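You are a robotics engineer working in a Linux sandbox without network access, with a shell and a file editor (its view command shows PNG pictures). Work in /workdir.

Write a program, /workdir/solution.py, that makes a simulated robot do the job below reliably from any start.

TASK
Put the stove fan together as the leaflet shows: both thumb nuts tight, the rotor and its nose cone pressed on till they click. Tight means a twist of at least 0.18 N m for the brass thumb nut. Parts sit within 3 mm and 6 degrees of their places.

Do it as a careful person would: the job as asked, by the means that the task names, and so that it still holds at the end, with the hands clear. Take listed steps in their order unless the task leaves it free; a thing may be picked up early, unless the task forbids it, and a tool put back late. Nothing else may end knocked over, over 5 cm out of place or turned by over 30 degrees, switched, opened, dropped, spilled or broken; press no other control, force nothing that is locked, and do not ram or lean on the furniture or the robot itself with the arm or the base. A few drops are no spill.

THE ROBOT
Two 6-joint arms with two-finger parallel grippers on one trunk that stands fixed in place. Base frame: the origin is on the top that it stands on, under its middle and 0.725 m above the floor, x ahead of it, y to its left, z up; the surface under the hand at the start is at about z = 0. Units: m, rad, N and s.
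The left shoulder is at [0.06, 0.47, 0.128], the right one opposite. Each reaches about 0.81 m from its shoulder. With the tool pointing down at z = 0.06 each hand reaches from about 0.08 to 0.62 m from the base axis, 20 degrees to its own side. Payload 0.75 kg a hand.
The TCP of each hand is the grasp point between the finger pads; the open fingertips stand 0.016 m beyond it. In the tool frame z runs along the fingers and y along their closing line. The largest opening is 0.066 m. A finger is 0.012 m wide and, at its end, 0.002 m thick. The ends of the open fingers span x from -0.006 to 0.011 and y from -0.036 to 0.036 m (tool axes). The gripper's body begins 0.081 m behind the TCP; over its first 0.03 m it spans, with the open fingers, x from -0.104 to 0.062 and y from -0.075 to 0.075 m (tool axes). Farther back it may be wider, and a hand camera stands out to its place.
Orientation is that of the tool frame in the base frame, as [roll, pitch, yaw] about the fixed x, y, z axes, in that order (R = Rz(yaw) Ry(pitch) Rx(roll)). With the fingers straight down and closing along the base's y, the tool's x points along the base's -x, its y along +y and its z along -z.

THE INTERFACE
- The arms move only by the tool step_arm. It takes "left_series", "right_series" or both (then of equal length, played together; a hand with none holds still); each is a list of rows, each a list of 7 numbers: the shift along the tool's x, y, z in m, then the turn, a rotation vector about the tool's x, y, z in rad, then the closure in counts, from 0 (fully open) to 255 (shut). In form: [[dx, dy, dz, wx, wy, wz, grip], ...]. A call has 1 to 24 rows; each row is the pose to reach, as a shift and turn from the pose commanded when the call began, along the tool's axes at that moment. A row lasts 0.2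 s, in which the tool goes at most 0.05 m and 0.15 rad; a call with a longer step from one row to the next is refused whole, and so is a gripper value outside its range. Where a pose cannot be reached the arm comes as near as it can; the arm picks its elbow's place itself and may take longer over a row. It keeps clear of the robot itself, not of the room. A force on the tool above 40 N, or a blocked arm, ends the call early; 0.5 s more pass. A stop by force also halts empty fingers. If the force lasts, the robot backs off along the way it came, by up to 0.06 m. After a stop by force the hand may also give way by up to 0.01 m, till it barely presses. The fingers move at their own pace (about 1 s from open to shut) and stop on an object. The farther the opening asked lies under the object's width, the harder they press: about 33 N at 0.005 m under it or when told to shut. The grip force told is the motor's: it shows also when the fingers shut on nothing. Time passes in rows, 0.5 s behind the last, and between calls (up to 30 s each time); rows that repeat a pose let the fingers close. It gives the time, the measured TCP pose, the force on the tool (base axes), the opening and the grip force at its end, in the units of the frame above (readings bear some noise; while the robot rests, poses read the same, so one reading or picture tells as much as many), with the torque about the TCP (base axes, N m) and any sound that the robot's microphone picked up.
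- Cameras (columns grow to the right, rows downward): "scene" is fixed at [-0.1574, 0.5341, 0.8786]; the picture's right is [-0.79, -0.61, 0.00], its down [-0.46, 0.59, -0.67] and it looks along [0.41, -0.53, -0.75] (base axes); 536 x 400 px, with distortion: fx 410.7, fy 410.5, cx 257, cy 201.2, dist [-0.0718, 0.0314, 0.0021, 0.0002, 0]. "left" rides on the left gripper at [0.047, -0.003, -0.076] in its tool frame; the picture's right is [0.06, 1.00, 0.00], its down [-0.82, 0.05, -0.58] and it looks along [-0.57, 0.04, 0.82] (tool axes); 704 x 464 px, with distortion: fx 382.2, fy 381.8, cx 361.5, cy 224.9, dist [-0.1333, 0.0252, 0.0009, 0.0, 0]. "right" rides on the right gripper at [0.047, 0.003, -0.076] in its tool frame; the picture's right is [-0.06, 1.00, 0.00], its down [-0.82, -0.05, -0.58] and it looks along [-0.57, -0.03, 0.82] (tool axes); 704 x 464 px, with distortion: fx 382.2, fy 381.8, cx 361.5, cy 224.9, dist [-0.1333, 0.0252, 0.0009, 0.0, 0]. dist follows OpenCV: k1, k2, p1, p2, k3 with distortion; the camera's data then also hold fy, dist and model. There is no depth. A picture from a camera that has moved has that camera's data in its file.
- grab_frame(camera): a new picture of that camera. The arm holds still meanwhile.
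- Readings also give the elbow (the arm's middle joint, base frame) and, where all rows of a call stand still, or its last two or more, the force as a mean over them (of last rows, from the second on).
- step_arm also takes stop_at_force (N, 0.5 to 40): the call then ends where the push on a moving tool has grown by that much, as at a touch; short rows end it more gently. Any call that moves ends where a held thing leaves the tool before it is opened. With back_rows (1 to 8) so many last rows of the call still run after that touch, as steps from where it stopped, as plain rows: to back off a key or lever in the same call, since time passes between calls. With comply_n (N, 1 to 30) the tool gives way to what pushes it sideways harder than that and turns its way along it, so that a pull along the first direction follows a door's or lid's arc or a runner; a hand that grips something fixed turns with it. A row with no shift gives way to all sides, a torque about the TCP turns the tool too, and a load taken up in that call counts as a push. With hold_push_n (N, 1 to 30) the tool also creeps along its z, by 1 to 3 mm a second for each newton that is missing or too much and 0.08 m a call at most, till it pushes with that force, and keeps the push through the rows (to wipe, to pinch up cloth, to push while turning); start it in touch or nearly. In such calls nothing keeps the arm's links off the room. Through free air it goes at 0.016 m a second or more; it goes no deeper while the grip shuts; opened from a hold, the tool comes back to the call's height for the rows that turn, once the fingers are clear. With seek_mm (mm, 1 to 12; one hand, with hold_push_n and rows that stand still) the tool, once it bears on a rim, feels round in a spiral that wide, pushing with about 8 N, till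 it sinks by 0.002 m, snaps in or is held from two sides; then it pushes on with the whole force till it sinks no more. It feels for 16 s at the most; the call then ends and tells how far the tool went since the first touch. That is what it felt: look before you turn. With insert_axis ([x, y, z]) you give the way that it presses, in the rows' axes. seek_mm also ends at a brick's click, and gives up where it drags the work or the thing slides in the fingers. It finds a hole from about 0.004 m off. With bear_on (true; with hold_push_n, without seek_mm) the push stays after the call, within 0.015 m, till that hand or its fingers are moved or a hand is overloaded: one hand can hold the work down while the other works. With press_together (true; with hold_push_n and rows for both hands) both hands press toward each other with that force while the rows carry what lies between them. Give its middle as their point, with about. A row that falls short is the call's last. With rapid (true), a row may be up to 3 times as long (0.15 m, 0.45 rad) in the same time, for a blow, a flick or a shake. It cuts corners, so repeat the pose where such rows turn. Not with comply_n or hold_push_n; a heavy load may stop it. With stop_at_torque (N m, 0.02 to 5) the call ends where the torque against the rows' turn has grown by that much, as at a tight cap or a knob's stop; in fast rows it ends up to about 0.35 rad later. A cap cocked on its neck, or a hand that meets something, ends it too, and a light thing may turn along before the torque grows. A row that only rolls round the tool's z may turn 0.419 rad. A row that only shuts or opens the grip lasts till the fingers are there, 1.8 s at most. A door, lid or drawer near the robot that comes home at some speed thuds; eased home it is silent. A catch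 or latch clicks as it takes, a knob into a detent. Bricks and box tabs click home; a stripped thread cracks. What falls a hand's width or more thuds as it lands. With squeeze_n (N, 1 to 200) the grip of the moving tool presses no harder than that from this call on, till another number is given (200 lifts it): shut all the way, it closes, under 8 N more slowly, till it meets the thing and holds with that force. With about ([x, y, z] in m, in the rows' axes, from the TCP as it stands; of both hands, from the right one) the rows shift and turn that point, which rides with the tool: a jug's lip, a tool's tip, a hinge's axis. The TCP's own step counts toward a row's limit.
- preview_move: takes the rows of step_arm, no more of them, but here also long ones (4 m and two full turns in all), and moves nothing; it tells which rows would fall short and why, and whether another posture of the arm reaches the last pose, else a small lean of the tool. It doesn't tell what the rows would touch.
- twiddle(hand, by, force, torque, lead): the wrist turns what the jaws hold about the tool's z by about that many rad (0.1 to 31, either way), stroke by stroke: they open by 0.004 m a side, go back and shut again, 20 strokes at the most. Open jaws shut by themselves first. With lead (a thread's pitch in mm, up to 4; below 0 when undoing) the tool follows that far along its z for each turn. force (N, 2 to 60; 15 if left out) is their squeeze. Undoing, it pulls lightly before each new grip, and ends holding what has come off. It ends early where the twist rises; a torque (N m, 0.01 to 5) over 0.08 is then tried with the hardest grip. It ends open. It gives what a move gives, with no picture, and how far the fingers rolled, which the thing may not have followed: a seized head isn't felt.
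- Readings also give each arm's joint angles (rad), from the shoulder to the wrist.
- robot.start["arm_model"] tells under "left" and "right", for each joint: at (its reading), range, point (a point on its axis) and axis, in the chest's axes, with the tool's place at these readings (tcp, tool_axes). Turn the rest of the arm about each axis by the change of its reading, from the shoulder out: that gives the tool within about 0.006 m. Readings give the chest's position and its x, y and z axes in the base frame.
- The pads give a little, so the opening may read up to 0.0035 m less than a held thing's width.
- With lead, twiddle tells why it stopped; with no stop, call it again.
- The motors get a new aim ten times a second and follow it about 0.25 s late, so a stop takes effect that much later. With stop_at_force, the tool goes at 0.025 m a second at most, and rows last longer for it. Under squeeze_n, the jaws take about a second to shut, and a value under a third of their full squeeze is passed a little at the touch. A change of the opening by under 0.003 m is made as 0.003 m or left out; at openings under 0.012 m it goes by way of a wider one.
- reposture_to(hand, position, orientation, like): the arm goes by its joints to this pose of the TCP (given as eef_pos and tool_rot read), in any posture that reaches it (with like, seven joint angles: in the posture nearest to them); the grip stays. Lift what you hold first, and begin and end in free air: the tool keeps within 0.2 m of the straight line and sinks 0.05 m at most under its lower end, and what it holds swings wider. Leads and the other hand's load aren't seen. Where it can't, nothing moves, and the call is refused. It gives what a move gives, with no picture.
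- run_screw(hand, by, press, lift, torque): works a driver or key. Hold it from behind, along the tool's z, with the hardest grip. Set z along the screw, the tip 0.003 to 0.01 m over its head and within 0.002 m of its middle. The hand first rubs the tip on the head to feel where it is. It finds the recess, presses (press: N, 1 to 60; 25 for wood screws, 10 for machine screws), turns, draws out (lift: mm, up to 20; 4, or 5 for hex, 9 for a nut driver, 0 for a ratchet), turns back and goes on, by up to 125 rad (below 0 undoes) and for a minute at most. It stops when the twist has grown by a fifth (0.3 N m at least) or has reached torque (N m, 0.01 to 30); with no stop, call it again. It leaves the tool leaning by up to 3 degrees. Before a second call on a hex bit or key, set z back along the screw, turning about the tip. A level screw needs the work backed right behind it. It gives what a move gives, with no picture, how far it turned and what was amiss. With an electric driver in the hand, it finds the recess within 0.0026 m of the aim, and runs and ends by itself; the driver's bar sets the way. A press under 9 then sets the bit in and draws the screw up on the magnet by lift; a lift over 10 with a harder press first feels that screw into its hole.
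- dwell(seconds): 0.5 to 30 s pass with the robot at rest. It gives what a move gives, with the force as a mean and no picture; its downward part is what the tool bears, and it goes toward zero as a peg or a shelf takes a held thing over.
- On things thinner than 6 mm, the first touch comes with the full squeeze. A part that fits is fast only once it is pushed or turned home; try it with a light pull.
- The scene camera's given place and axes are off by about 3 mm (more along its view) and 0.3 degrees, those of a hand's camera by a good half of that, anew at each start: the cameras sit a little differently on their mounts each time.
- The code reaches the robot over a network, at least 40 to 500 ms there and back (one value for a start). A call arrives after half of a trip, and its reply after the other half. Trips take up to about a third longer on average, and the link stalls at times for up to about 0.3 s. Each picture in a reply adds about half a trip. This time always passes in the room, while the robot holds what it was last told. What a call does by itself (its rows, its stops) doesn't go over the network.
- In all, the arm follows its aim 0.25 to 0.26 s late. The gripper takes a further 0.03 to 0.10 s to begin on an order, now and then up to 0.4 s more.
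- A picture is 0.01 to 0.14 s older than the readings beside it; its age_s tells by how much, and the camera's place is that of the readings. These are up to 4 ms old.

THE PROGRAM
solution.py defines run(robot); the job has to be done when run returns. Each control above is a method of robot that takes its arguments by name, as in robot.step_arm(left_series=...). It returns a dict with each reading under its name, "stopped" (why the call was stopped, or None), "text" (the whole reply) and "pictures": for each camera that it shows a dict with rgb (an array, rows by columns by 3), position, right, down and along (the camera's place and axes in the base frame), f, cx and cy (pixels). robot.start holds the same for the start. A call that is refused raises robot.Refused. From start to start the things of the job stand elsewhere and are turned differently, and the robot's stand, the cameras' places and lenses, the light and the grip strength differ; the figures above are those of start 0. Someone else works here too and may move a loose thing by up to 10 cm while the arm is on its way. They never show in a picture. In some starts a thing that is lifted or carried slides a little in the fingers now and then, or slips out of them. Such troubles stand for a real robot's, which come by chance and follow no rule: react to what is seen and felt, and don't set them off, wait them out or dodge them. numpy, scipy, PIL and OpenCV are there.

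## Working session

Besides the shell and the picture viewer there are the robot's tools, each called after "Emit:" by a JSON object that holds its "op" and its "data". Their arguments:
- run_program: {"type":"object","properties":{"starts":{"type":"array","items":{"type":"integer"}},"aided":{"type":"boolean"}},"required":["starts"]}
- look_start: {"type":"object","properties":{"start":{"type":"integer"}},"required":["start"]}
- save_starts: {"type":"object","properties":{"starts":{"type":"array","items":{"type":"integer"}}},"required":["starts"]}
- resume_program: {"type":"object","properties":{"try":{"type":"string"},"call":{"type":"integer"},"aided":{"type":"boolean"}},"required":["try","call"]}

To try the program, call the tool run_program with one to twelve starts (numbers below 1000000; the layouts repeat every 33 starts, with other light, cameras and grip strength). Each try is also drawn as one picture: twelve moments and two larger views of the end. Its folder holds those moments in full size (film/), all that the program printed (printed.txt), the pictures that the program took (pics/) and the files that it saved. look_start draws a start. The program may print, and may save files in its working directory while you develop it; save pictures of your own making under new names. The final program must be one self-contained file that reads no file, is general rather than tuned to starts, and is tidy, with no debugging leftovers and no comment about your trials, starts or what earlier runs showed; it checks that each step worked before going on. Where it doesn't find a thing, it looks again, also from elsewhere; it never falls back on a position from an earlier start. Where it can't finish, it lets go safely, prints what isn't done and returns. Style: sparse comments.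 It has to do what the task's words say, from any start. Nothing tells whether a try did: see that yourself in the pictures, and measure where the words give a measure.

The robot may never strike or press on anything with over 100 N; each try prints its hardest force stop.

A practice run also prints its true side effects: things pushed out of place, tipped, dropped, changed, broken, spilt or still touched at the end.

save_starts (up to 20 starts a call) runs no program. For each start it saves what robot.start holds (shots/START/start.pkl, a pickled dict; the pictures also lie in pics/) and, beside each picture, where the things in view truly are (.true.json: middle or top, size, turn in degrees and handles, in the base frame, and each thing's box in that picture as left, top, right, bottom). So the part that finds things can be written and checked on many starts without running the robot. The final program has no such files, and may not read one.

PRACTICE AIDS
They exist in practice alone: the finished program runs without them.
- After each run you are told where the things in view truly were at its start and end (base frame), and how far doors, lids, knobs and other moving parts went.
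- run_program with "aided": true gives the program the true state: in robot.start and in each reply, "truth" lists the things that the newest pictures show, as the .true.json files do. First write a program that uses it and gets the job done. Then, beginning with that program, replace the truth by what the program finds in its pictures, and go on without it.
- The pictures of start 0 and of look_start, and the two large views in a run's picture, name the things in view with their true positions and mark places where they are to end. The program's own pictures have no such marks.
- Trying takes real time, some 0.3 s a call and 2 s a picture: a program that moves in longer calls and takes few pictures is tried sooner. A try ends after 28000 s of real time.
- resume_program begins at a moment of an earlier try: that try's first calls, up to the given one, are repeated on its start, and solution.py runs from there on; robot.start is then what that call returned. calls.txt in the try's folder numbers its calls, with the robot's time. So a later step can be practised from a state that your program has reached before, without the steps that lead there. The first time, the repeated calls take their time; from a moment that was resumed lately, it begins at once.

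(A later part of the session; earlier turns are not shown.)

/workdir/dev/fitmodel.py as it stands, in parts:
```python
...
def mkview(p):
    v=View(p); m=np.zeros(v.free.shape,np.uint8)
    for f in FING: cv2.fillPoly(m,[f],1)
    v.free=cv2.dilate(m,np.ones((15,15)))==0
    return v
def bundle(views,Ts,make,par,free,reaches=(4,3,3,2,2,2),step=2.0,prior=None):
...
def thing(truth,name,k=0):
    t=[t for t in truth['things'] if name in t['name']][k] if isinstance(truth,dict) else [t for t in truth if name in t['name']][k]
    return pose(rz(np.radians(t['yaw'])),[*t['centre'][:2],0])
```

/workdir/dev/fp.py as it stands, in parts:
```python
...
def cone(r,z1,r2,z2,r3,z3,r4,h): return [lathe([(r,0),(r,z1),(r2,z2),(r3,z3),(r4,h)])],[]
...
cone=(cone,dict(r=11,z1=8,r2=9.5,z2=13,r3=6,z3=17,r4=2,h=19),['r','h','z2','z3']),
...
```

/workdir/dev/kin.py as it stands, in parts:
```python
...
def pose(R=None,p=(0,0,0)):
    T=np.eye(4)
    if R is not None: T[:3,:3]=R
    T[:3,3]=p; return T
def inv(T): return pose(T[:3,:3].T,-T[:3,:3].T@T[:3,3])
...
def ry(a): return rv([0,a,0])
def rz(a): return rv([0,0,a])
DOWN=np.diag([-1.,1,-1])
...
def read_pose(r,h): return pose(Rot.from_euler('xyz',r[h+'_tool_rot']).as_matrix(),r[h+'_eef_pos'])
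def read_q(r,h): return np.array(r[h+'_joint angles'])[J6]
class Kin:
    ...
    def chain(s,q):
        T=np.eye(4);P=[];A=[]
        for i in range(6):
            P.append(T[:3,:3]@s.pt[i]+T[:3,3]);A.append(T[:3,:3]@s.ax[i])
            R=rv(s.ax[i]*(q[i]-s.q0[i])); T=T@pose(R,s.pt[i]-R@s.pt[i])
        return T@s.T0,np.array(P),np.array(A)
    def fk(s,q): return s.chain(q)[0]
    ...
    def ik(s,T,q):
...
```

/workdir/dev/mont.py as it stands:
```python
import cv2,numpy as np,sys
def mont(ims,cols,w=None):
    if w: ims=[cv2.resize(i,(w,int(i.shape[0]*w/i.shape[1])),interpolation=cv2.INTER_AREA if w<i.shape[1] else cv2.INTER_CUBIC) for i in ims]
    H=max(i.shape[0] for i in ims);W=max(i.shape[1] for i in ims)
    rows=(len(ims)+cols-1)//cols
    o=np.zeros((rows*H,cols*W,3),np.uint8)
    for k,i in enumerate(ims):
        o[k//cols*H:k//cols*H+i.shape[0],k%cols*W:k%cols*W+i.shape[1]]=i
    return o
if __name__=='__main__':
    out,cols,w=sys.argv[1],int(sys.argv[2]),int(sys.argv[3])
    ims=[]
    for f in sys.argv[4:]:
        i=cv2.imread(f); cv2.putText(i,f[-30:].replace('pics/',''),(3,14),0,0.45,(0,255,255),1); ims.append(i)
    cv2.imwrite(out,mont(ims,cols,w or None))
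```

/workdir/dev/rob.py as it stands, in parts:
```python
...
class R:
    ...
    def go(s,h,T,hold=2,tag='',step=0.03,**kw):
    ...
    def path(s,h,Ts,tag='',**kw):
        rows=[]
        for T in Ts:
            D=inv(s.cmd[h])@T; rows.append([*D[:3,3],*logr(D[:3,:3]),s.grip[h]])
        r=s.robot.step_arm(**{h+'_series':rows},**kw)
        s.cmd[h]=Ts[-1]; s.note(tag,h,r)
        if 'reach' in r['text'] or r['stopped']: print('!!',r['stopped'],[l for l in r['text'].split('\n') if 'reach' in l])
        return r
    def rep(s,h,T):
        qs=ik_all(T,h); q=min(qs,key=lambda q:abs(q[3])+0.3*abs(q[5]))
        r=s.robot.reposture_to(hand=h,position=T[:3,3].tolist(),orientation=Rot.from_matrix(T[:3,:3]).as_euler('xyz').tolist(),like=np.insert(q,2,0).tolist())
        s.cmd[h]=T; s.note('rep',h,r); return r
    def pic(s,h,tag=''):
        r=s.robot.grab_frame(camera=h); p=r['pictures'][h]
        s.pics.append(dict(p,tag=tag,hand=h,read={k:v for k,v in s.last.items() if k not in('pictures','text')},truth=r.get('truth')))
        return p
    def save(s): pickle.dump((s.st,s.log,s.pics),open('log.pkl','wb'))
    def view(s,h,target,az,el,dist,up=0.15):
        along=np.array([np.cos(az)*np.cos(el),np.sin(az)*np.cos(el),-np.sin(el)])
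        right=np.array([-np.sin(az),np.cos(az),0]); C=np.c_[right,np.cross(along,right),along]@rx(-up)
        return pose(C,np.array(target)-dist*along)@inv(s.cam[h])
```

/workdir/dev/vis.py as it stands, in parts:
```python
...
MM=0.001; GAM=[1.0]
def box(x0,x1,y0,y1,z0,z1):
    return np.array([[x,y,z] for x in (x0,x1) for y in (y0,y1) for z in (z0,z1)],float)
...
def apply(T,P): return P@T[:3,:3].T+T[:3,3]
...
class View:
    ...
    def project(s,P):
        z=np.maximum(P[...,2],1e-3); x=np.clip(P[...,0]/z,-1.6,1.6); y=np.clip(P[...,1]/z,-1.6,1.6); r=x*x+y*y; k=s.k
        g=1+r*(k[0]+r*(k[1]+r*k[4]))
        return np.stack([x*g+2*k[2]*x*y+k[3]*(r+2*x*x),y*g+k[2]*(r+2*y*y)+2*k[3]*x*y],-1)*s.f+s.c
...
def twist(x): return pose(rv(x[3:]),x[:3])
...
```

View /workdir/view/m1.png

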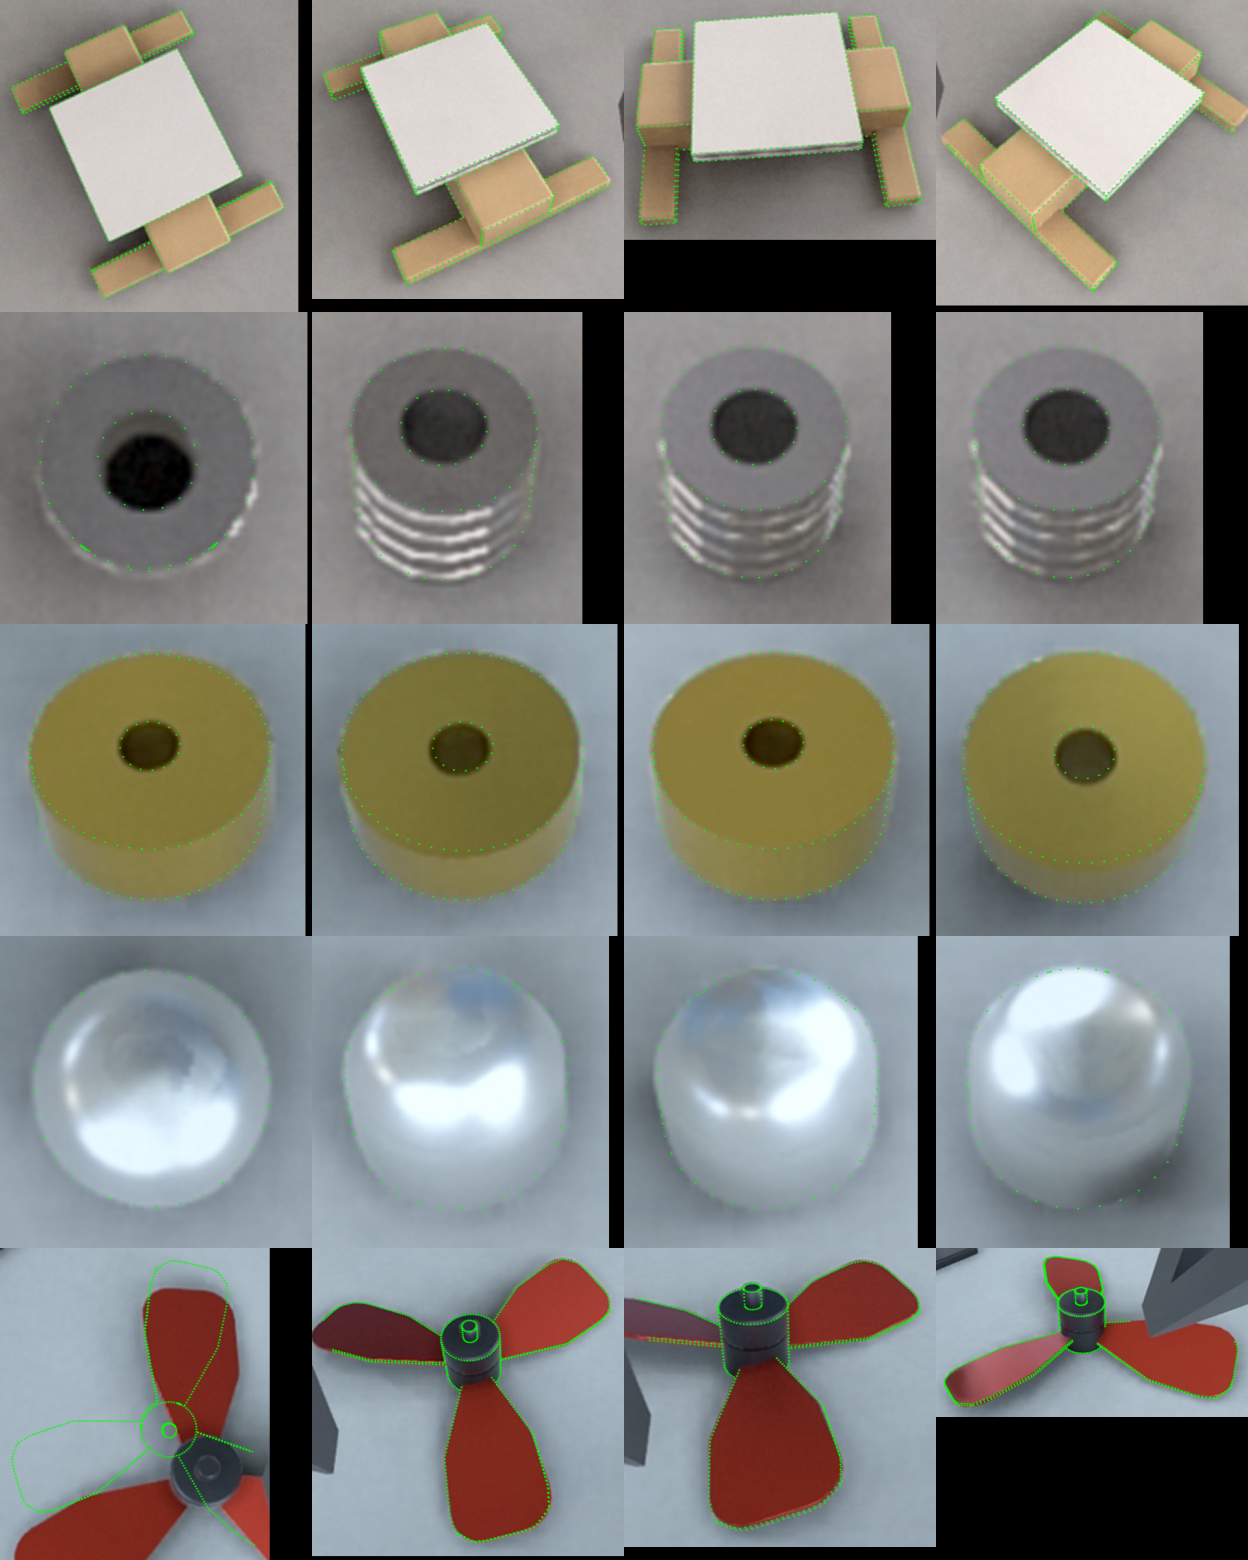

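```bash
cd /workdir/dev; cat > fs2.py <<'E'
exec(open('fs.py').read().split("Ts=pickle")[0])
par,Ts=pickle.load(open('stand_fit2.pkl','rb')); views=[mkview(p) for p in pics]
par.update(sx=36,p1=108,p0=100,dy=22,st=175)
for it in range(3): par,Ts=bundle(views,Ts,stand,par,[n for n in par if n not in('sx','p1','st')],reaches=(4,3,2,2,2))
pickle.dump((par,Ts),open('stand_fit3.pkl','wb'))
E
python3 fs2.py | tail -1
cat > em.py <<'E'
from fitmodel import *
from rob import *
from scipy.optimize import least_squares
np.set_printoptions(precision=1,suppress=True,linewidth=200)
st,log,pics=pickle.load(open('/workdir/runs/008_start3/log.pkl','rb'))
par,Ts=pickle.load(open('stand_fit3.pkl','rb')); h='right'; k=Kin(st,h); W=thing(st['truth'],'stand')
X=inv(read_pose(st,h))@View(st['pictures'][h]).T
qs=[]
for p,T in zip(pics,Ts):
    v=View(p); q=k.ik(v.T@inv(X),read_q(p['read'],h)); qs.append(q)
    qt=k.ik(W@inv(T)@inv(X),q)
    print(q*57.3,(qt-q)*1e3,((W@inv(T)@inv(X))[:3,3]-k.fk(q)[:3,3])*1e3)
E
python3 em.py
```

```text
{'bx': 59.28, 'by': 41.43, 'bz': 7.55, 'px': 45.94, 'py': 23.88, 'p0': 100.08, 'p1': 108.0, 'sx': 36.0, 'sr': 2.81, 'st': 175.0, 'c0': 33.6, 'cw': 10.89, 'cz': 45.03, 'c1': 29.82, 'cy': 17.42, 'nx': 12.14, 'ny': 17.92, 'r0': 20.57, 'r1': 23.51, 'ry': 20.46, 'rh': 110.03, 'dz': 26.14, 'dr': 11.46, 'dy': 21.67, 'ch': 1.19} rms 0.256
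[  57.4  -23.2  114.9   -7.1   74.8 -157.3] [ 49.3  -3.1  13.4 -39.6 -37.9  70.6] [-2.9  8.4 -0.9]
[  47.7    2.3   93.     3.3   96.9 -167.7] [ 28.4 -17.   30.3 -20.6 -55.5  50.4] [-2.3  5.4 -4.6]
[ 52.5 -23.3 115.    7.1  74.7 151.3] [ 45.8 -12.4  20.8 -40.7 -52.4  69. ] [-1.8  6.  -1.9]
[ 61.9   1.9  93.5  -3.   96.7 161.2] [ -2.8  -3.8  15.8   2.5 -47.7  24.5] [ 3.   4.6 -4.7]
[ 49.3 -20.3 113.   15.7  84.3 102.9] [-88.5  -9.7  69.6  62.9 -68.3 -85.1] [ 11.   -5.6 -14.7]
[ 74.9  -7.2 103.7  -8.6  92.  129.6] [ 32.3  -3.3  15.1 -21.6 -46.3  51.5] [-3.4  7.6 -3.7]
[ 84.5   6.7  98.  -19.2 101.1 139.5] [ 26.6   4.5   7.2 -13.6 -38.3  44.3] [-4.5  7.7 -5.1]
[ 49.5 -16.5 109.5  14.8  96.3  59.6] [ 31.8  -9.8  20.8 -21.8 -57.   52.1] [-0.1  5.7 -5.9]
[ 82.7 -22.  118.3 -11.7  86.3  92.9] [-32.5  -6.1   2.8  20.7 -47.2 -19.9] [ 4.5  6.4 -0.4]
[102.4 -16.3 123.8 -28.4  87.8 116.8] [-47.3 -36.1 -16.1  37.3 -49.4 -52.2] [2.1 7.3 6.5]
[ 52.7 -15.  107.3   5.9 104.1  17.7] [ 36.7  -9.4  19.1 -18.6 -52.9  58.1] [-1.2  6.7 -5.7]
[ 72.7 -40.  129.8  -7.8  82.2  37.3] [ 63.8   4.3   5.7 -35.5 -36.5  83.4] [-2.6  9.3 -0.5]
[105.8 -50.9 145.  -30.8  78.7  74.6] [ 77.4  24.4   1.3 -35.1 -17.6  92.8] [-8.5 10.5  0.3]
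[ 56.8 -14.9 107.2  -6.  104.  -24.6] [ 36.    0.1  10.8 -16.4 -42.1  58.8] [-0.5  8.2 -4.5]
[ 37.3 -39.7 129.7   7.5  82.2 -43.5] [ 58.5 -16.   14.5 -36.5 -47.1  80.6] [ 0.9  5.2 -1.2]
[  3.2 -51.3 144.9  30.8  79.2 -81. ] [ 39.5 -37.8  19.3 -29.2 -51.   68.1] [ 0.9 -0.7 -2.9]
[ 59.9 -17.4 109.4 -14.8  96.6 -66.2] [ 36.4   0.2  10.  -18.4 -36.   56.7] [-0.9  8.6 -2.8]
[ 26.9 -22.  118.2  11.7  86.5 -99.5] [ 37.3 -22.1  23.3 -26.3 -51.   60.4] [-0.   3.8 -2.9]
[   7.4  -16.6  123.9   28.6   87.6 -123.2] [ 17.1 -33.   33.4 -16.  -56.   40.6] [-1.4  0.3 -5.3]
[  60.5  -20.2  112.7  -15.8   84.5 -109. ] [ 61.8  -1.9  12.5 -14.1 -23.3  76.4] [-9.7 11.1 -2.4]
[  34.7   -7.1  104.1    8.7   91.6 -136.3] [ 31.7 -20.1  28.  -24.  -54.   52.3] [-1.2  4.7 -3.8]
[  24.9    6.7   98.4   19.4  100.8 -146.4] [ 21.4 -26.2  39.4 -15.9 -63.   40.3] [-2.8  3.2 -6.5]
[117.2  -5.2 120.3 -27.7  91.1 132.5] [ 22.8  22.3 -11.7 -11.2 -33.   37.6] [-8.6  9.3 -4.7]
[153.  -47.3 150.6 -31.8  96.5 119.5] [ 24.8  48.9  -7.  -11.3 -55.1  52.6] [-13.8   7.9  -3.6]
[ -44.3  -47.4  150.6   31.4   96.9 -126.8] [-35.3 -44.1  22.8 -24.3 -10.7   4.5] [-4.6 -3.4 -6.3]
[  -7.9   -5.2  120.1   27.8   91.2 -139.1] [  5.  -33.   38.  -16.9 -54.1  24.5] [-3.  -1.5 -6. ]
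```

```bash
cd /workdir/dev; cat > em.py <<'E'
from fitmodel import *
from rob import *
from scipy.optimize import least_squares
np.set_printoptions(precision=1,suppress=True,linewidth=200)
st,log,pics=pickle.load(open('/workdir/runs/008_start3/log.pkl','rb'))
par,Ts=pickle.load(open('stand_fit3.pkl','rb')); h='right'; k=Kin(st,h); W=thing(st['truth'],'stand')
X=inv(read_pose(st,h))@View(st['pictures'][h]).T
print(X[:3]*1000)
views=[View(p) for p in pics]
qs=[k.ik(v.T@inv(X),read_q(p['read'],h)) for v,p in zip(views,pics)]
KP=np.vstack([box(-60,60,-42,42,4,4)[::2],box(-46,46,-24,24,108,108)[::2],[[36,0,175],[-36,0,175]]])*MM
def grav(q):
    T,P,A=k.chain(q); ms=[(1,(P[1]+P[2])/2,0.8),(2,(P[2]+P[4])/2,0.7),(4,P[5],0.2),(5,apply(T,np.array([-0.01,0,-0.1])),0.7)]
    return np.array([sum(np.cross(c-P[j],[0,0,-9.81*m])@A[j] for i,c,m in ms if i>=j) for j in range(6)])
G=[grav(q) for q in qs]
groups=dict(off=[50]*6,camt=[2]*3,camr=[3]*3,world=[1,1,.1,.1,.1,8],g=[20]*6,sg=[20]*6,toolt=[10]*3,toolr=[50]*3,base=[5,5,5,20,20,1],sc=[20]*6)
def run(names,show=False):
    sig=np.concatenate([groups[n] for n in names])
    def unpack(x):
        d={n:np.zeros(len(v)) for n,v in groups.items()}; i=0
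        for n in names: d[n]=x[i:i+len(groups[n])]*1e-3; i+=len(groups[n])
        return d
    def pred(d,i):
        q=qs[i]; return inv(pose(p=[.06,-.47,.1])@twist(d['base'])@pose(p=[-.06,.47,-.1])@k.fk(q+d['off']+d['g']*G[i]+d['sg']*np.tanh(G[i]/0.05)+d['sc']*(q-k.q0))@twist(np.r_[d['toolt'],d['toolr']])@X@twist(np.r_[d['camt'],d['camr']]))@W@twist(d['world'])
    def f(x):
        d=unpack(x)
        return np.r_[np.concatenate([(v.project(apply(pred(d,i),KP))-v.project(apply(Ts[i],KP))).ravel() for i,v in enumerate(views)]),x/sig]
    r=least_squares(f,np.zeros(len(sig)),loss='soft_l1',x_scale=sig)
    e=r.fun[:-len(sig)].reshape(len(views),-1); d=unpack(r.x)
    print(names,'median rms px',np.median(np.sqrt((e**2).mean(1))).round(2)); print('   ',{n:(d[n]*1e3).round(1).tolist() for n in names})
    if show:
        for i in range(len(views)):
            print(i,np.sqrt((e[i]**2).mean()).round(1),(k.ik(k.fk(qs[i])@X@pred(d,i)@inv(Ts[i])@inv(X),qs[i])-qs[i])*1e3,G[i])
b=['camt','camr','world']
run(b+['off']);run(b+['off','g']);run(b+['off','g','sg']);run(b+['off','toolt','toolr']);run(b+['off','g','toolt','toolr']);run(b+['off','g','base']);run(b+['off','g','sc']);run(b+['off','g','sg','toolt','toolr','base'],True)
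E
python3 em.py
```

```text
[[ -59.9 -816.7 -574.    46.1]
 [ 998.2  -49.   -34.6    3.3]
 [   0.1 -575.   818.1  -75.9]]
['camt', 'camr', 'world', 'off'] median rms px 0.77
    {'camt': [-0.5, 1.2, 1.1], 'camr': [2.1, -1.2, -0.7], 'world': [2.6, 2.8, -0.1, 0.1, 0.2, 27.0], 'off': [24.7, 2.6, 6.5, -18.1, -48.4, 17.5]}
['camt', 'camr', 'world', 'off', 'g'] median rms px 0.77
    {'camt': [-0.5, 1.6, 0.6], 'camr': [2.9, -1.3, -0.7], 'world': [2.5, 2.5, -0.0, 0.0, 0.3, 27.1], 'off': [24.6, 0.7, 1.5, -18.1, -50.3, 17.4], 'g': [0.0, 0.6, 2.0, -0.1, -5.4, -0.3]}
['camt', 'camr', 'world', 'off', 'g', 'sg'] median rms px 0.77
    {'camt': [-0.5, 1.6, 0.6], 'camr': [2.6, -1.3, -0.7], 'world': [2.4, 2.4, -0.0, 0.0, 0.3, 27.2], 'off': [24.6, 0.9, 2.0, -18.1, -50.0, 17.3], 'g': [0.0, 0.4, 1.8, 0.4, -2.8, -0.0], 'sg': [-0.0, 0.5, 0.4, 0.0, -0.6, -1.7]}
['camt', 'camr', 'world', 'off', 'toolt', 'toolr'] median rms px 0.78
    {'camt': [-0.0, 0.0, 0.0], 'camr': [-0.0, -0.0, 0.0], 'world': [2.6, 2.8, -0.1, 0.1, 0.2, 27.0], 'off': [24.7, 2.7, 6.4, -18.1, -48.4, 8.8], 'toolt': [-1.4, -0.7, 0.3], 'toolr': [1.3, 2.5, 8.8]}
['camt', 'camr', 'world', 'off', 'g', 'toolt', 'toolr'] median rms px 0.77
    {'camt': [-0.0, 0.1, 0.0], 'camr': [-0.0, -0.0, 0.0], 'world': [2.5, 2.5, -0.0, 0.0, 0.2, 27.1], 'off': [24.6, 0.6, 1.4, -18.1, -50.4, 8.8], 'g': [-0.0, 0.6, 2.1, -0.2, -5.5, -0.3], 'toolt': [-1.4, -0.7, -0.3], 'toolr': [1.3, 3.3, 8.8]}
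['camt', 'camr', 'world', 'off', 'g', 'base'] median rms px 0.37
    {'camt': [-0.6, 1.0, 1.1], 'camr': [1.5, -0.1, 0.1], 'world': [0.2, -0.0, -0.0, 0.0, 0.0, 2.9], 'off': [1.5, 1.7, 2.2, -17.7, -50.4, 19.0], 'g': [0.0, 0.4, 1.7, 1.5, -3.4, 0.1], 'base': [-7.7, 1.4, 0.8, -4.0, -5.2, 0.0]}
['camt', 'camr', 'world', 'off', 'g', 'sc'] median rms px 0.77
    {'camt': [-0.4, 1.7, 0.3], 'camr': [2.5, -1.4, -0.8], 'world': [2.5, 2.6, -0.0, 0.0, 0.3, 26.9], 'off': [25.1, -22.0, 8.2, -18.1, -50.5, 17.2], 'g': [-0.0, 5.2, 0.4, -7.6, -2.6, -0.6], 'sc': [-1.0, -26.0, -1.0, -6.8, 2.2, -0.6]}
['camt', 'camr', 'world', 'off', 'g', 'sg', 'toolt', 'toolr', 'base'] median rms px 0.38
    {'camt': [-0.0, 0.0, 0.0], 'camr': [-0.0, -0.0, 0.0], 'world': [0.2, -0.0, -0.0, 0.0, 0.0, 2.9], 'off': [1.5, 1.8, 3.4, -17.7, -50.1, 9.5], 'g': [-0.0, 0.2, 1.2, 0.6, -1.9, 0.1], 'sg': [-0.0, 0.3, 0.6, 0.1, -0.5, 1.8], 'toolt': [-1.2, -0.7, 0.1], 'toolr': [-0.0, 1.6, 9.5], 'base': [-7.6, 1.5, 0.4, -3.9, -5.3, 0.0]}
0 0.5 [ 2.1  6.  -5.4 -1.5  4.8  1. ] [0.  2.6 3.8 0.1 0.1 0. ]
1 0.2 [ 0.8 -1.6  1.9 -0.7 -1.4  1.9] [ 0.   4.8  3.4 -0.1 -0.3 -0. ]
2 0.3 [ 4.4  1.5 -1.5 -4.3  0.6  4.6] [ 0.   2.6  3.8 -0.1  0.1  0. ]
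3 3.8 [-29.6   6.2  -6.6  20.1   2.9 -22.2] [ 0.   4.8  3.4  0.1 -0.2 -0. ]
4 9.6 [-117.5    8.7   45.5   81.4   -8.1 -130.2] [ 0.   2.8  3.7 -0.2  0.  -0. ]
5 0.4 [ 3.3 -3.2  2.8 -2.4 -2.7  2. ] [ 0.   3.9  3.5  0.2 -0.2 -0. ]
6 0.4 [ 3.3 -0.7  1.3 -1.7 -0.2  2.2] [ 0.   5.   3.1  0.3 -0.4 -0. ]
7 0.3 [ 3.1 -0.1  1.1 -2.3 -2.   3. ] [ 0.   3.   3.6 -0.2 -0.1 -0. ]
8 4.3 [-68.2  -9.8  -4.5  39.8  -5.3 -72.9] [ 0.   2.5  3.6  0.2 -0.  -0. ]
9 6.3 [-78.1 -48.  -16.9  48.6 -13.8 -95.3] [ 0.   2.8  3.3  0.5 -0.3 -0. ]
10 0.9 [ 6.1 -5.2  3.8 -2.4 -2.5  5.9] [ 0.   3.1  3.5 -0.1 -0.2  0. ]
11 0.5 [ 7.2 -2.4  0.2 -2.7  2.4  6.5] [ 0.   1.   3.9  0.2  0.2 -0. ]
12 0.4 [16.2 -2.3  3.6 -7.3  6.2 14.7] [ 0.  -0.   3.8  0.5  0.1 -0. ]
13 0.2 [ 1.3  0.5 -1.2 -0.7  1.3  2.8] [ 0.   3.1  3.5  0.1 -0.2  0. ]
14 0.2 [-0.6 -3.   1.   0.2 -0.  -0.8] [ 0.   1.   3.8 -0.2  0.2  0. ]
15 0.3 [-7.9 -0.5  3.6  5.3  0.7 -8.4] [ 0.  -0.1  3.8 -0.5  0.1 -0. ]
16 0.6 [-4.9  0.1 -1.9  1.9  1.2 -3.6] [ 0.   2.9  3.6  0.2 -0.1  0. ]
17 0.1 [ 0.3 -1.1  0.4 -0.7 -0.3  1.5] [ 0.   2.5  3.6 -0.2 -0.1  0. ]
18 0.4 [-4.6 -1.8  3.7  3.1 -1.6 -2.6] [ 0.   2.7  3.3 -0.5 -0.3 -0. ]
19 11.5 [15.5  0.4 -1.8 15.  13.9 11.4] [0.  2.8 3.7 0.2 0.  0. ]
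20 0.2 [ 1.6 -0.4 -0.3 -1.9 -0.   1.1] [ 0.   3.9  3.5 -0.2 -0.2 -0. ]
21 0.3 [ 1.1 -1.7  3.2  0.2 -2.   1.1] [ 0.   5.   3.1 -0.3 -0.4 -0. ]
22 0.4 [ 3.2  1.5 -0.9 -1.1  1.6  3.9] [ 0.   3.6  3.   0.4 -0.4 -0. ]
23 0.4 [19.7  6.8  3.3  1.7  4.7 19.8] [ 0.  -0.2  3.3  0.5 -0.3 -0. ]
24 0.3 [-3.1  0.7  4.8  1.9 -1.4 -3. ] [ 0.  -0.3  3.3 -0.5 -0.3 -0. ]
25 0.3 [-3.5  0.5  1.4  1.2 -0.8 -4.3] [ 0.   3.6  2.9 -0.4 -0.4 -0. ]
```

```bash
cd /workdir
cat > solution.py <<'E'
import sys; sys.path.insert(0,'/workdir/dev')
from rob import *
def run(robot):
    r=R(robot); h='left'; k=r.kin[h]; rng=np.random.default_rng(0)
    T=pose(rz(-1.1)@DOWN,[0.25,0.06,0.2]); r.rep(h,T); q0=k.ik(T,read_q(r.last,h))
    d=np.array([0.02,-0.06,0.03,0.03,0.03,0.03])
    pats={'fast':[1,1,0],'slow':[1,1,.75,.5,.25,0],'ease':[1,1,.5,.2,.08,.03,0],'osc':[1,1,-.7,-.7,.5,.5,-.35,-.35,.25,.25,-.15,-.15,.08,0],'neg':[-1,-1,0],'negslow':[-1,-1,-.75,-.5,-.25,0]}
    for n,p in pats.items():
        for i in range(14):
            q=q0+rng.uniform(-.006,.006,6)
            r.path(h,[k.fk(q+a*d) for a in p]+[k.fk(q)],tag=(n,q))
    r.save()
E
cat > dev/an1.py <<'E'
from rob import *
np.set_printoptions(precision=1,suppress=True,linewidth=200)
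st,log,pics=pickle.load(open(sys.argv[1]+'/log.pkl','rb')); h=log[-1][1]; k=Kin(st,h)
import collections; D=collections.defaultdict(list); X=collections.defaultdict(list)
for tag,h,T,r in log:
    if isinstance(tag,tuple): D[tag[0]].append((k.ik(read_pose(r,h),tag[1])-tag[1])*1e3); X[tag[0]].append(DOWN@(inv(T)@read_pose(r,h))[:3,3]*1e3)
for n in D: print(f'{n:10}',np.mean(D[n][1:],0),np.std(D[n][1:],0),np.mean(X[n][1:],0),np.std(X[n][1:],0))
E
```

```text
(no output)
```

Emit:
{"op": "run_program", "data": {"starts": [3]}}

```text
start 3: the program ran to its end; ended at 176 s after 85 calls; force stops 0; side effects: none; picture: runs/009_start3/film.png
truly, at the start (base frame, m): stove fan stand middle [0.206, -0.263, 0.087], turned -13.0 degrees; thermoelectric tile middle [0.189, 0.21, 0.016], turned -66.0 degrees; finned heat sink middle [0.253, 0.027, 0.028], turned -171.0 degrees; fan motor middle [0.279, 0.104, 0.014], turned -119.0 degrees; motor strap middle [0.378, 0.125, 0.009], turned -87.0 degrees; steel spacer middle [0.376, 0.269, 0.007], turned 64.0 degrees; steel spacer middle [0.43, -0.056, 0.007], turned -54.0 degrees; brass thumb nut middle [0.192, -0.369, 0.008], turned -73.0 degrees; brass thumb nut middle [0.339, -0.102, 0.008], turned 121.0 degrees; three-vaned rotor middle [0.473, -0.325, 0.016], turned -91.0 degrees; nose cone middle [0.282, -0.172, 0.01], turned 120.0 degrees; leaflet middle [0.569, 0.18, 0.118], turned -90.0 degrees; fountain cover middle [0.245, -0.62, 0.013], turned -90.0 degrees; tile rest middle [0.189, 0.21, 0.007], turned -66.0 degrees
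truly, at the end (base frame, m): stove fan stand middle [0.206, -0.263, 0.087], turned -13.0 degrees; thermoelectric tile middle [0.189, 0.21, 0.016], turned -66.0 degrees; finned heat sink middle [0.253, 0.027, 0.028], turned -171.0 degrees; fan motor middle [0.279, 0.104, 0.014], turned -119.0 degrees; motor strap middle [0.378, 0.125, 0.009], turned -87.0 degrees; steel spacer middle [0.376, 0.269, 0.007], turned 64.0 degrees; steel spacer middle [0.43, -0.056, 0.007], turned -54.0 degrees; brass thumb nut middle [0.192, -0.369, 0.008], turned -73.0 degrees; brass thumb nut middle [0.339, -0.102, 0.008], turned 121.0 degrees; three-vaned rotor middle [0.473, -0.325, 0.016], turned -91.0 degrees; nose cone middle [0.282, -0.172, 0.01], turned 120.0 degrees; tile rest middle [0.189, 0.21, 0.007], turned -66.0 degrees; leaflet middle [0.569, 0.18, 0.118], turned -90.0 degrees; fountain cover middle [0.245, -0.62, 0.013], turned -90.0 degrees
```

```bash
cd /workdir/dev; python3 an1.py $(ls -d ../runs/* | tail -1)
```

```text
fast       [-0.2  4.2 11.2  4.1  4.3  0.2] [1.6 2.2 3.5 1.8 3.8 2.5] [-2.8 -0.6 -5.2] [0.4 0.6 0.7]
slow       [ 0.4  2.8 13.   5.5  4.7  1. ] [1.4 2.9 4.3 1.4 2.6 3.1] [-3.3 -1.1 -5.1] [0.7 0.5 0.4]
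ease       [ 1.3  3.2 11.7  4.2  3.5  1.5] [1.3 2.2 2.9 2.3 3.  1.7] [-2.8 -1.3 -4.9] [0.6 0.4 0.6]
osc        [-0.2 21.2  7.6  0.2 -1.1 -0.9] [1.4 3.9 3.4 1.9 2.4 3. ] [  0.1   0.1 -11.9] [0.9 0.6 1.2]
neg        [-1.7 42.4  0.3 -3.9 -4.2 -2.7] [1.7 3.7 6.1 2.7 4.3 2.9] [  3.5   1.4 -19.3] [1.  0.9 0.8]
negslow    [-1.9 42.2  2.4 -2.3 -6.6 -3.5] [1.5 2.4 3.5 2.1 3.1 3.5] [  3.5   1.2 -19.9] [0.3 0.4 0.5]
```

```bash
cd /workdir; cat > solution.py <<'E'
import sys; sys.path.insert(0,'/workdir/dev')
from rob import *
def run(robot):
    r=R(robot); rng=np.random.default_rng(1)
    home={'left':pose(DOWN,[0.36,0.47,0.28]),'right':pose(DOWN,[0.36,-0.47,0.28])}
    for h in home: r.rep(h,home[h])
    for h,sg in (('left',1),('right',-1)):
        k=r.kin[h]
        for rad,z,pitch in ((0.2,0.3,0),(0.3,0.3,0),(0.4,0.28,0),(0.47,0.26,0),(0.55,0.3,0.6),(0.5,0.3,1.5),(0.62,0.33,1.0)):
            a=-sg*0.05
            T=pose(rz(a)@ry(-pitch)@DOWN,[0.06+rad*np.cos(a),sg*0.47+rad*np.sin(a),z]); r.rep(h,T); q0=k.ik(T,read_q(r.last,h))
            for i in range(8):
                s=rng.choice([-1,1],6) if i%2==0 else -s
                d=s*np.array([0.025,0.065,0.035,0.035,0.035,0.035]); q=q0+rng.uniform(-.004,.004,6)
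                r.path(h,[k.fk(q-a*d) for a in [1,1,.75,.5,.25,0,0]],tag=('lag',q,s))
        r.rep(h,home[h])
    r.rep('right',pose(DOWN,[0.25,-0.15,0.26]))
    for a in (0,1.57,3.0):
        r.rep('right',pose(rz(-a+1.0)@DOWN,[0.25,-0.15,0.26]))
        r.rep('left',r.view('left',[0.25,-0.15,0.36],-1.27,0.15,0.36,up=0.05)); r.pic('left',('grip',a))
    r.rep('right',home['right']); r.rep('left',r.view('left',[0.0,0.0,0.3],-1.9,0.1,0.42,up=0.0)); r.pic('left',('grip',9))
    r.rep('left',pose(ry(0.6)@DOWN,[0.28,0.47,0.14]))
    for g in (0,60,120,180,220,255):
        r.grip['left']=g; x=r.go('left',r.cmd['left'],hold=6); r.pic('left',('fing',g)); print(g,x['left_width'],x['left_grip_force'])
    r.save()
E
```

```text
(no output)
```

Emit:
{"op": "run_program", "data": {"starts": [9,22]}}

```text
start 9: the program crashed; ended at 62 s after 31 calls; force stops 0; side effects: none; picture: runs/010_start9/film.png
truly, at the start (base frame, m): stove fan stand middle [0.228, 0.033, 0.087], turned 167.0 degrees; thermoelectric tile middle [0.194, 0.302, 0.016], turned -62.0 degrees; finned heat sink middle [0.113, 0.168, 0.028], turned -12.0 degrees; fan motor middle [0.389, 0.182, 0.014], turned -68.0 degrees; motor strap middle [0.304, 0.324, 0.009], turned 0.0 degrees; steel spacer middle [0.349, 0.044, 0.007], turned -4.0 degrees; steel spacer middle [0.097, -0.202, 0.007], turned 56.0 degrees; brass thumb nut middle [0.457, -0.309, 0.008], turned -111.0 degrees; brass thumb nut middle [0.315, -0.109, 0.008], turned -152.0 degrees; three-vaned rotor middle [0.299, -0.247, 0.016], turned -87.0 degrees; nose cone middle [0.182, -0.194, 0.01], turned 68.0 degrees; tile rest middle [0.194, 0.302, 0.007], turned -62.0 degrees; leaflet middle [0.567, 0.18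, 0.118], turned -89.0 degrees
truly, at the end (base frame, m): stove fan stand middle [0.228, 0.033, 0.087], turned 167.0 degrees; thermoelectric tile middle [0.194, 0.302, 0.016], turned -62.0 degrees; finned heat sink middle [0.113, 0.168, 0.028], turned -12.0 degrees; fan motor middle [0.389, 0.182, 0.014], turned -68.0 degrees; motor strap middle [0.304, 0.324, 0.009], turned 0.0 degrees; steel spacer middle [0.349, 0.044, 0.007], turned -4.0 degrees; steel spacer middle [0.097, -0.202, 0.007], turned 56.0 degrees; brass thumb nut middle [0.457, -0.309, 0.008], turned -111.0 degrees; brass thumb nut middle [0.315, -0.109, 0.008], turned -152.0 degrees; three-vaned rotor middle [0.299, -0.247, 0.016], turned -87.0 degrees; nose cone middle [0.182, -0.194, 0.01], turned 68.0 degrees; fountain cover middle [0.245, -0.62, 0.013], turned -90.0 degrees; leaflet middle [0.567, 0.18, 0.118], turned -89.0 degrees; tile rest middle [0.194, 0.302, 0.007], turned -62.0 degrees
Traceback (most recent call last):
  File "solution.py", line 15, in run
    r.path(h,[k.fk(q-a*d) for a in [1,1,.75,.5,.25,0,0]],tag=('lag',q,s))
    ~~~~~~^^^^^^^^^^^^^^^^^^^^^^^^^^^^^^^^^^^^^^^^^^^^^^^^^^^^^^^^^^^^^^^
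  File "/workdir/dev/rob.py", line 48, in path
    r=s.robot.step_arm(**{h+'_series':rows},**kw)
Refused: row 1 steps farther than a row can; nothing moved

start 22: the program crashed; ended at 56 s after 31 calls; force stops 0; side effects: none; picture: runs/010_start22/film.png
truly, at the start (base frame, m): stove fan stand middle [0.26, -0.02, 0.087], turned -90.0 degrees; thermoelectric tile middle [0.167, 0.229, 0.016], turned -96.0 degrees; finned heat sink middle [0.264, 0.15, 0.028], turned -102.0 degrees; fan motor middle [0.369, 0.234, 0.014], turned -114.0 degrees; motor strap middle [0.135, 0.055, 0.009], turned 91.0 degrees; steel spacer middle [0.378, -0.091, 0.007], turned 171.0 degrees; steel spacer middle [0.365, 0.019, 0.007], turned 105.0 degrees; brass thumb nut middle [0.176, -0.142, 0.008], turned 16.0 degrees; brass thumb nut middle [0.487, -0.082, 0.008], turned -97.0 degrees; three-vaned rotor middle [0.267, -0.34, 0.016], turned -80.0 degrees; nose cone middle [0.186, -0.081, 0.01], turned -90.0 degrees; leaflet middle [0.551, 0.178, 0.118], turned -93.0 degrees; tile rest middle [0.167, 0.229, 0.007], turned -96.0 degrees
truly, at the end (base frame, m): stove fan stand middle [0.26, -0.02, 0.087], turned -90.0 degrees; thermoelectric tile middle [0.167, 0.229, 0.016], turned -96.0 degrees; finned heat sink middle [0.264, 0.15, 0.028], turned -102.0 degrees; fan motor middle [0.369, 0.234, 0.014], turned -114.0 degrees; motor strap middle [0.135, 0.055, 0.009], turned 91.0 degrees; steel spacer middle [0.378, -0.091, 0.007], turned 171.0 degrees; steel spacer middle [0.365, 0.019, 0.007], turned 105.0 degrees; brass thumb nut middle [0.176, -0.142, 0.008], turned 16.0 degrees; brass thumb nut middle [0.487, -0.082, 0.008], turned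 -97.0 degrees; three-vaned rotor middle [0.267, -0.34, 0.016], turned -80.0 degrees; nose cone middle [0.186, -0.081, 0.01], turned -90.0 degrees; fountain cover middle [0.245, -0.62, 0.013], turned -90.0 degrees; leaflet middle [0.551, 0.178, 0.118], turned -93.0 degrees
Traceback (most recent call last):
  File "solution.py", line 15, in run
    r.path(h,[k.fk(q-a*d) for a in [1,1,.75,.5,.25,0,0]],tag=('lag',q,s))
    ~~~~~~^^^^^^^^^^^^^^^^^^^^^^^^^^^^^^^^^^^^^^^^^^^^^^^^^^^^^^^^^^^^^^^
  File "/workdir/dev/rob.py", line 48, in path
    r=s.robot.step_arm(**{h+'_series':rows},**kw)
Refused: row 1 steps farther than a row can; nothing moved
```

```bash
cd /workdir; sed -i 's/for a in \[1,1,.75,.5,.25,0,0\]/for a in [.5,1,1,.75,.5,.25,0,0]/' solution.py
```

```text
(no output)
```

Emit:
{"op": "run_program", "data": {"starts": [9,22]}}

```text
start 9: the program crashed; ended at 308 s after 137 calls; force stops 0; side effects: none; picture: runs/011_start9/film.png
truly, at the start (base frame, m): stove fan stand middle [0.228, 0.033, 0.087], turned 167.0 degrees; thermoelectric tile middle [0.194, 0.302, 0.016], turned -62.0 degrees; finned heat sink middle [0.113, 0.168, 0.028], turned -12.0 degrees; fan motor middle [0.389, 0.182, 0.014], turned -68.0 degrees; motor strap middle [0.304, 0.324, 0.009], turned 0.0 degrees; steel spacer middle [0.349, 0.044, 0.007], turned -4.0 degrees; steel spacer middle [0.097, -0.202, 0.007], turned 56.0 degrees; brass thumb nut middle [0.457, -0.309, 0.008], turned -111.0 degrees; brass thumb nut middle [0.315, -0.109, 0.008], turned -152.0 degrees; three-vaned rotor middle [0.299, -0.247, 0.016], turned -87.0 degrees; nose cone middle [0.182, -0.194, 0.01], turned 68.0 degrees; tile rest middle [0.194, 0.302, 0.007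], turned -62.0 degrees; leaflet middle [0.567, 0.18, 0.118], turned -89.0 degrees
truly, at the end (base frame, m): stove fan stand middle [0.228, 0.033, 0.087], turned 167.0 degrees; thermoelectric tile middle [0.194, 0.302, 0.016], turned -62.0 degrees; finned heat sink middle [0.113, 0.168, 0.028], turned -12.0 degrees; fan motor middle [0.389, 0.182, 0.014], turned -68.0 degrees; steel spacer middle [0.349, 0.044, 0.007], turned -4.0 degrees; steel spacer middle [0.097, -0.202, 0.007], turned 56.0 degrees; brass thumb nut middle [0.457, -0.309, 0.008], turned -111.0 degrees; brass thumb nut middle [0.315, -0.109, 0.008], turned -152.0 degrees; three-vaned rotor middle [0.299, -0.247, 0.016], turned -87.0 degrees; nose cone middle [0.182, -0.194, 0.01], turned 68.0 degrees; tile rest middle [0.194, 0.302, 0.007], turned -62.0 degrees
Traceback (most recent call last):
  File "solution.py", line 19, in run
    r.rep('right',pose(rz(-a+1.0)@DOWN,[0.25,-0.15,0.26]))
    ~~~~~^^^^^^^^^^^^^^^^^^^^^^^^^^^^^^^^^^^^^^^^^^^^^^^^^
  File "/workdir/dev/rob.py", line 53, in rep
    qs=ik_all(T,h); q=min(qs,key=lambda q:abs(q[3])+0.3*abs(q[5]))
                      ~~~^^^^^^^^^^^^^^^^^^^^^^^^^^^^^^^^^^^^^^^^^
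ValueError: min() iterable argument is empty

start 22: the program crashed; ended at 281 s after 137 calls; force stops 0; side effects: none; picture: runs/011_start22/film.png
truly, at the start (base frame, m): stove fan stand middle [0.26, -0.02, 0.087], turned -90.0 degrees; thermoelectric tile middle [0.167, 0.229, 0.016], turned -96.0 degrees; finned heat sink middle [0.264, 0.15, 0.028], turned -102.0 degrees; fan motor middle [0.369, 0.234, 0.014], turned -114.0 degrees; motor strap middle [0.135, 0.055, 0.009], turned 91.0 degrees; steel spacer middle [0.378, -0.091, 0.007], turned 171.0 degrees; steel spacer middle [0.365, 0.019, 0.007], turned 105.0 degrees; brass thumb nut middle [0.176, -0.142, 0.008], turned 16.0 degrees; brass thumb nut middle [0.487, -0.082, 0.008], turned -97.0 degrees; three-vaned rotor middle [0.267, -0.34, 0.016], turned -80.0 degrees; nose cone middle [0.186, -0.081, 0.01], turned -90.0 degrees; leaflet middle [0.551, 0.178, 0.118], turned -93.0 degrees; tile rest middle [0.167, 0.229, 0.007], turned -96.0 degrees
truly, at the end (base frame, m): stove fan stand middle [0.26, -0.02, 0.087], turned -90.0 degrees; thermoelectric tile middle [0.167, 0.229, 0.016], turned -96.0 degrees; finned heat sink middle [0.264, 0.15, 0.028], turned -102.0 degrees; motor strap middle [0.135, 0.055, 0.009], turned 91.0 degrees; steel spacer middle [0.378, -0.091, 0.007], turned 171.0 degrees; steel spacer middle [0.365, 0.019, 0.007], turned 105.0 degrees; brass thumb nut middle [0.176, -0.142, 0.008], turned 16.0 degrees; brass thumb nut middle [0.487, -0.082, 0.008], turned -97.0 degrees; three-vaned rotor middle [0.267, -0.34, 0.016], turned -80.0 degrees; nose cone middle [0.186, -0.081, 0.01], turned -90.0 degrees; tile rest middle [0.167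, 0.229, 0.007], turned -96.0 degrees
Traceback (most recent call last):
  File "solution.py", line 19, in run
    r.rep('right',pose(rz(-a+1.0)@DOWN,[0.25,-0.15,0.26]))
    ~~~~~^^^^^^^^^^^^^^^^^^^^^^^^^^^^^^^^^^^^^^^^^^^^^^^^^
  File "/workdir/dev/rob.py", line 53, in rep
    qs=ik_all(T,h); q=min(qs,key=lambda q:abs(q[3])+0.3*abs(q[5]))
                      ~~~^^^^^^^^^^^^^^^^^^^^^^^^^^^^^^^^^^^^^^^^^
ValueError: min() iterable argument is empty
```

```bash
cd /workdir/dev; cat > an2.py <<'E'
from rob import *
import cv2
from mont import mont
np.set_printoptions(precision=1,suppress=True,linewidth=200)
def grav(k,q):
    T,P,A=k.chain(q); ms=[(1,(P[1]+P[2])/2,0.8),(2,(P[2]+P[4])/2,0.7),(4,P[5],0.2),(5,T[:3,3]+T[:3,:3]@np.array([-0.01,0,-0.1]),0.7)]
    return np.array([sum(np.cross(c-P[j],[0,0,-9.81*m])@A[j] for i,c,m in ms if i>=j) for j in range(6)])
for run in sys.argv[1:]:
  st,log,pics=pickle.load(open(run+'/log.pkl','rb'))
  for hh in ('left','right'):
    k=Kin(st,hh); L=[(t[1],t[2],(k.ik(read_pose(r,h),t[1])-t[1])*1e3,grav(k,t[1])) for t,h,T,r in log if h==hh and t[0]=='lag']
    q,s,e,G=map(np.array,zip(*L)); print(run,hh)
    for j in range(6):
        A=np.c_[np.ones(len(q)),G[:,j],-s[:,j],-s[:,j]*abs(G[:,j])]; c=np.linalg.solve(A.T@A+1e-2*np.eye(4),A.T@e[:,j]); print('  ',j,c,'rms',(e[:,j]-A@c).std().round(1),'G',G[:,j].min().round(1),G[:,j].max().round(1), *([[(round(G[i,j],1).item(),round(e[i:i+8,j][s[i:i+8,j]>0].mean()),round(e[i:i+8,j][s[i:i+8,j]<0].mean())) for i in range(0,len(q),8)]] if j in(1,2,4) and hh=='left' else []))
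cv2.imwrite('/workdir/view/m1.png',mont([np.ascontiguousarray(((pics[i]['rgb'][::-1,::-1,::-1]/255)**0.7*255).astype(np.uint8)) for i in (0,1,2,3,4,8)],3,600))
E
python3 an2.py ../runs/011_*
```

```text
Traceback (most recent call last):
  File "/workdir/dev/an2.py", line 9, in <module>
    st,log,pics=pickle.load(open(run+'/log.pkl','rb'))
                            ~~~~^^^^^^^^^^^^^^^^^^^^^
FileNotFoundError: [Errno 2] No such file or directory: '../runs/011_start22/log.pkl'
```

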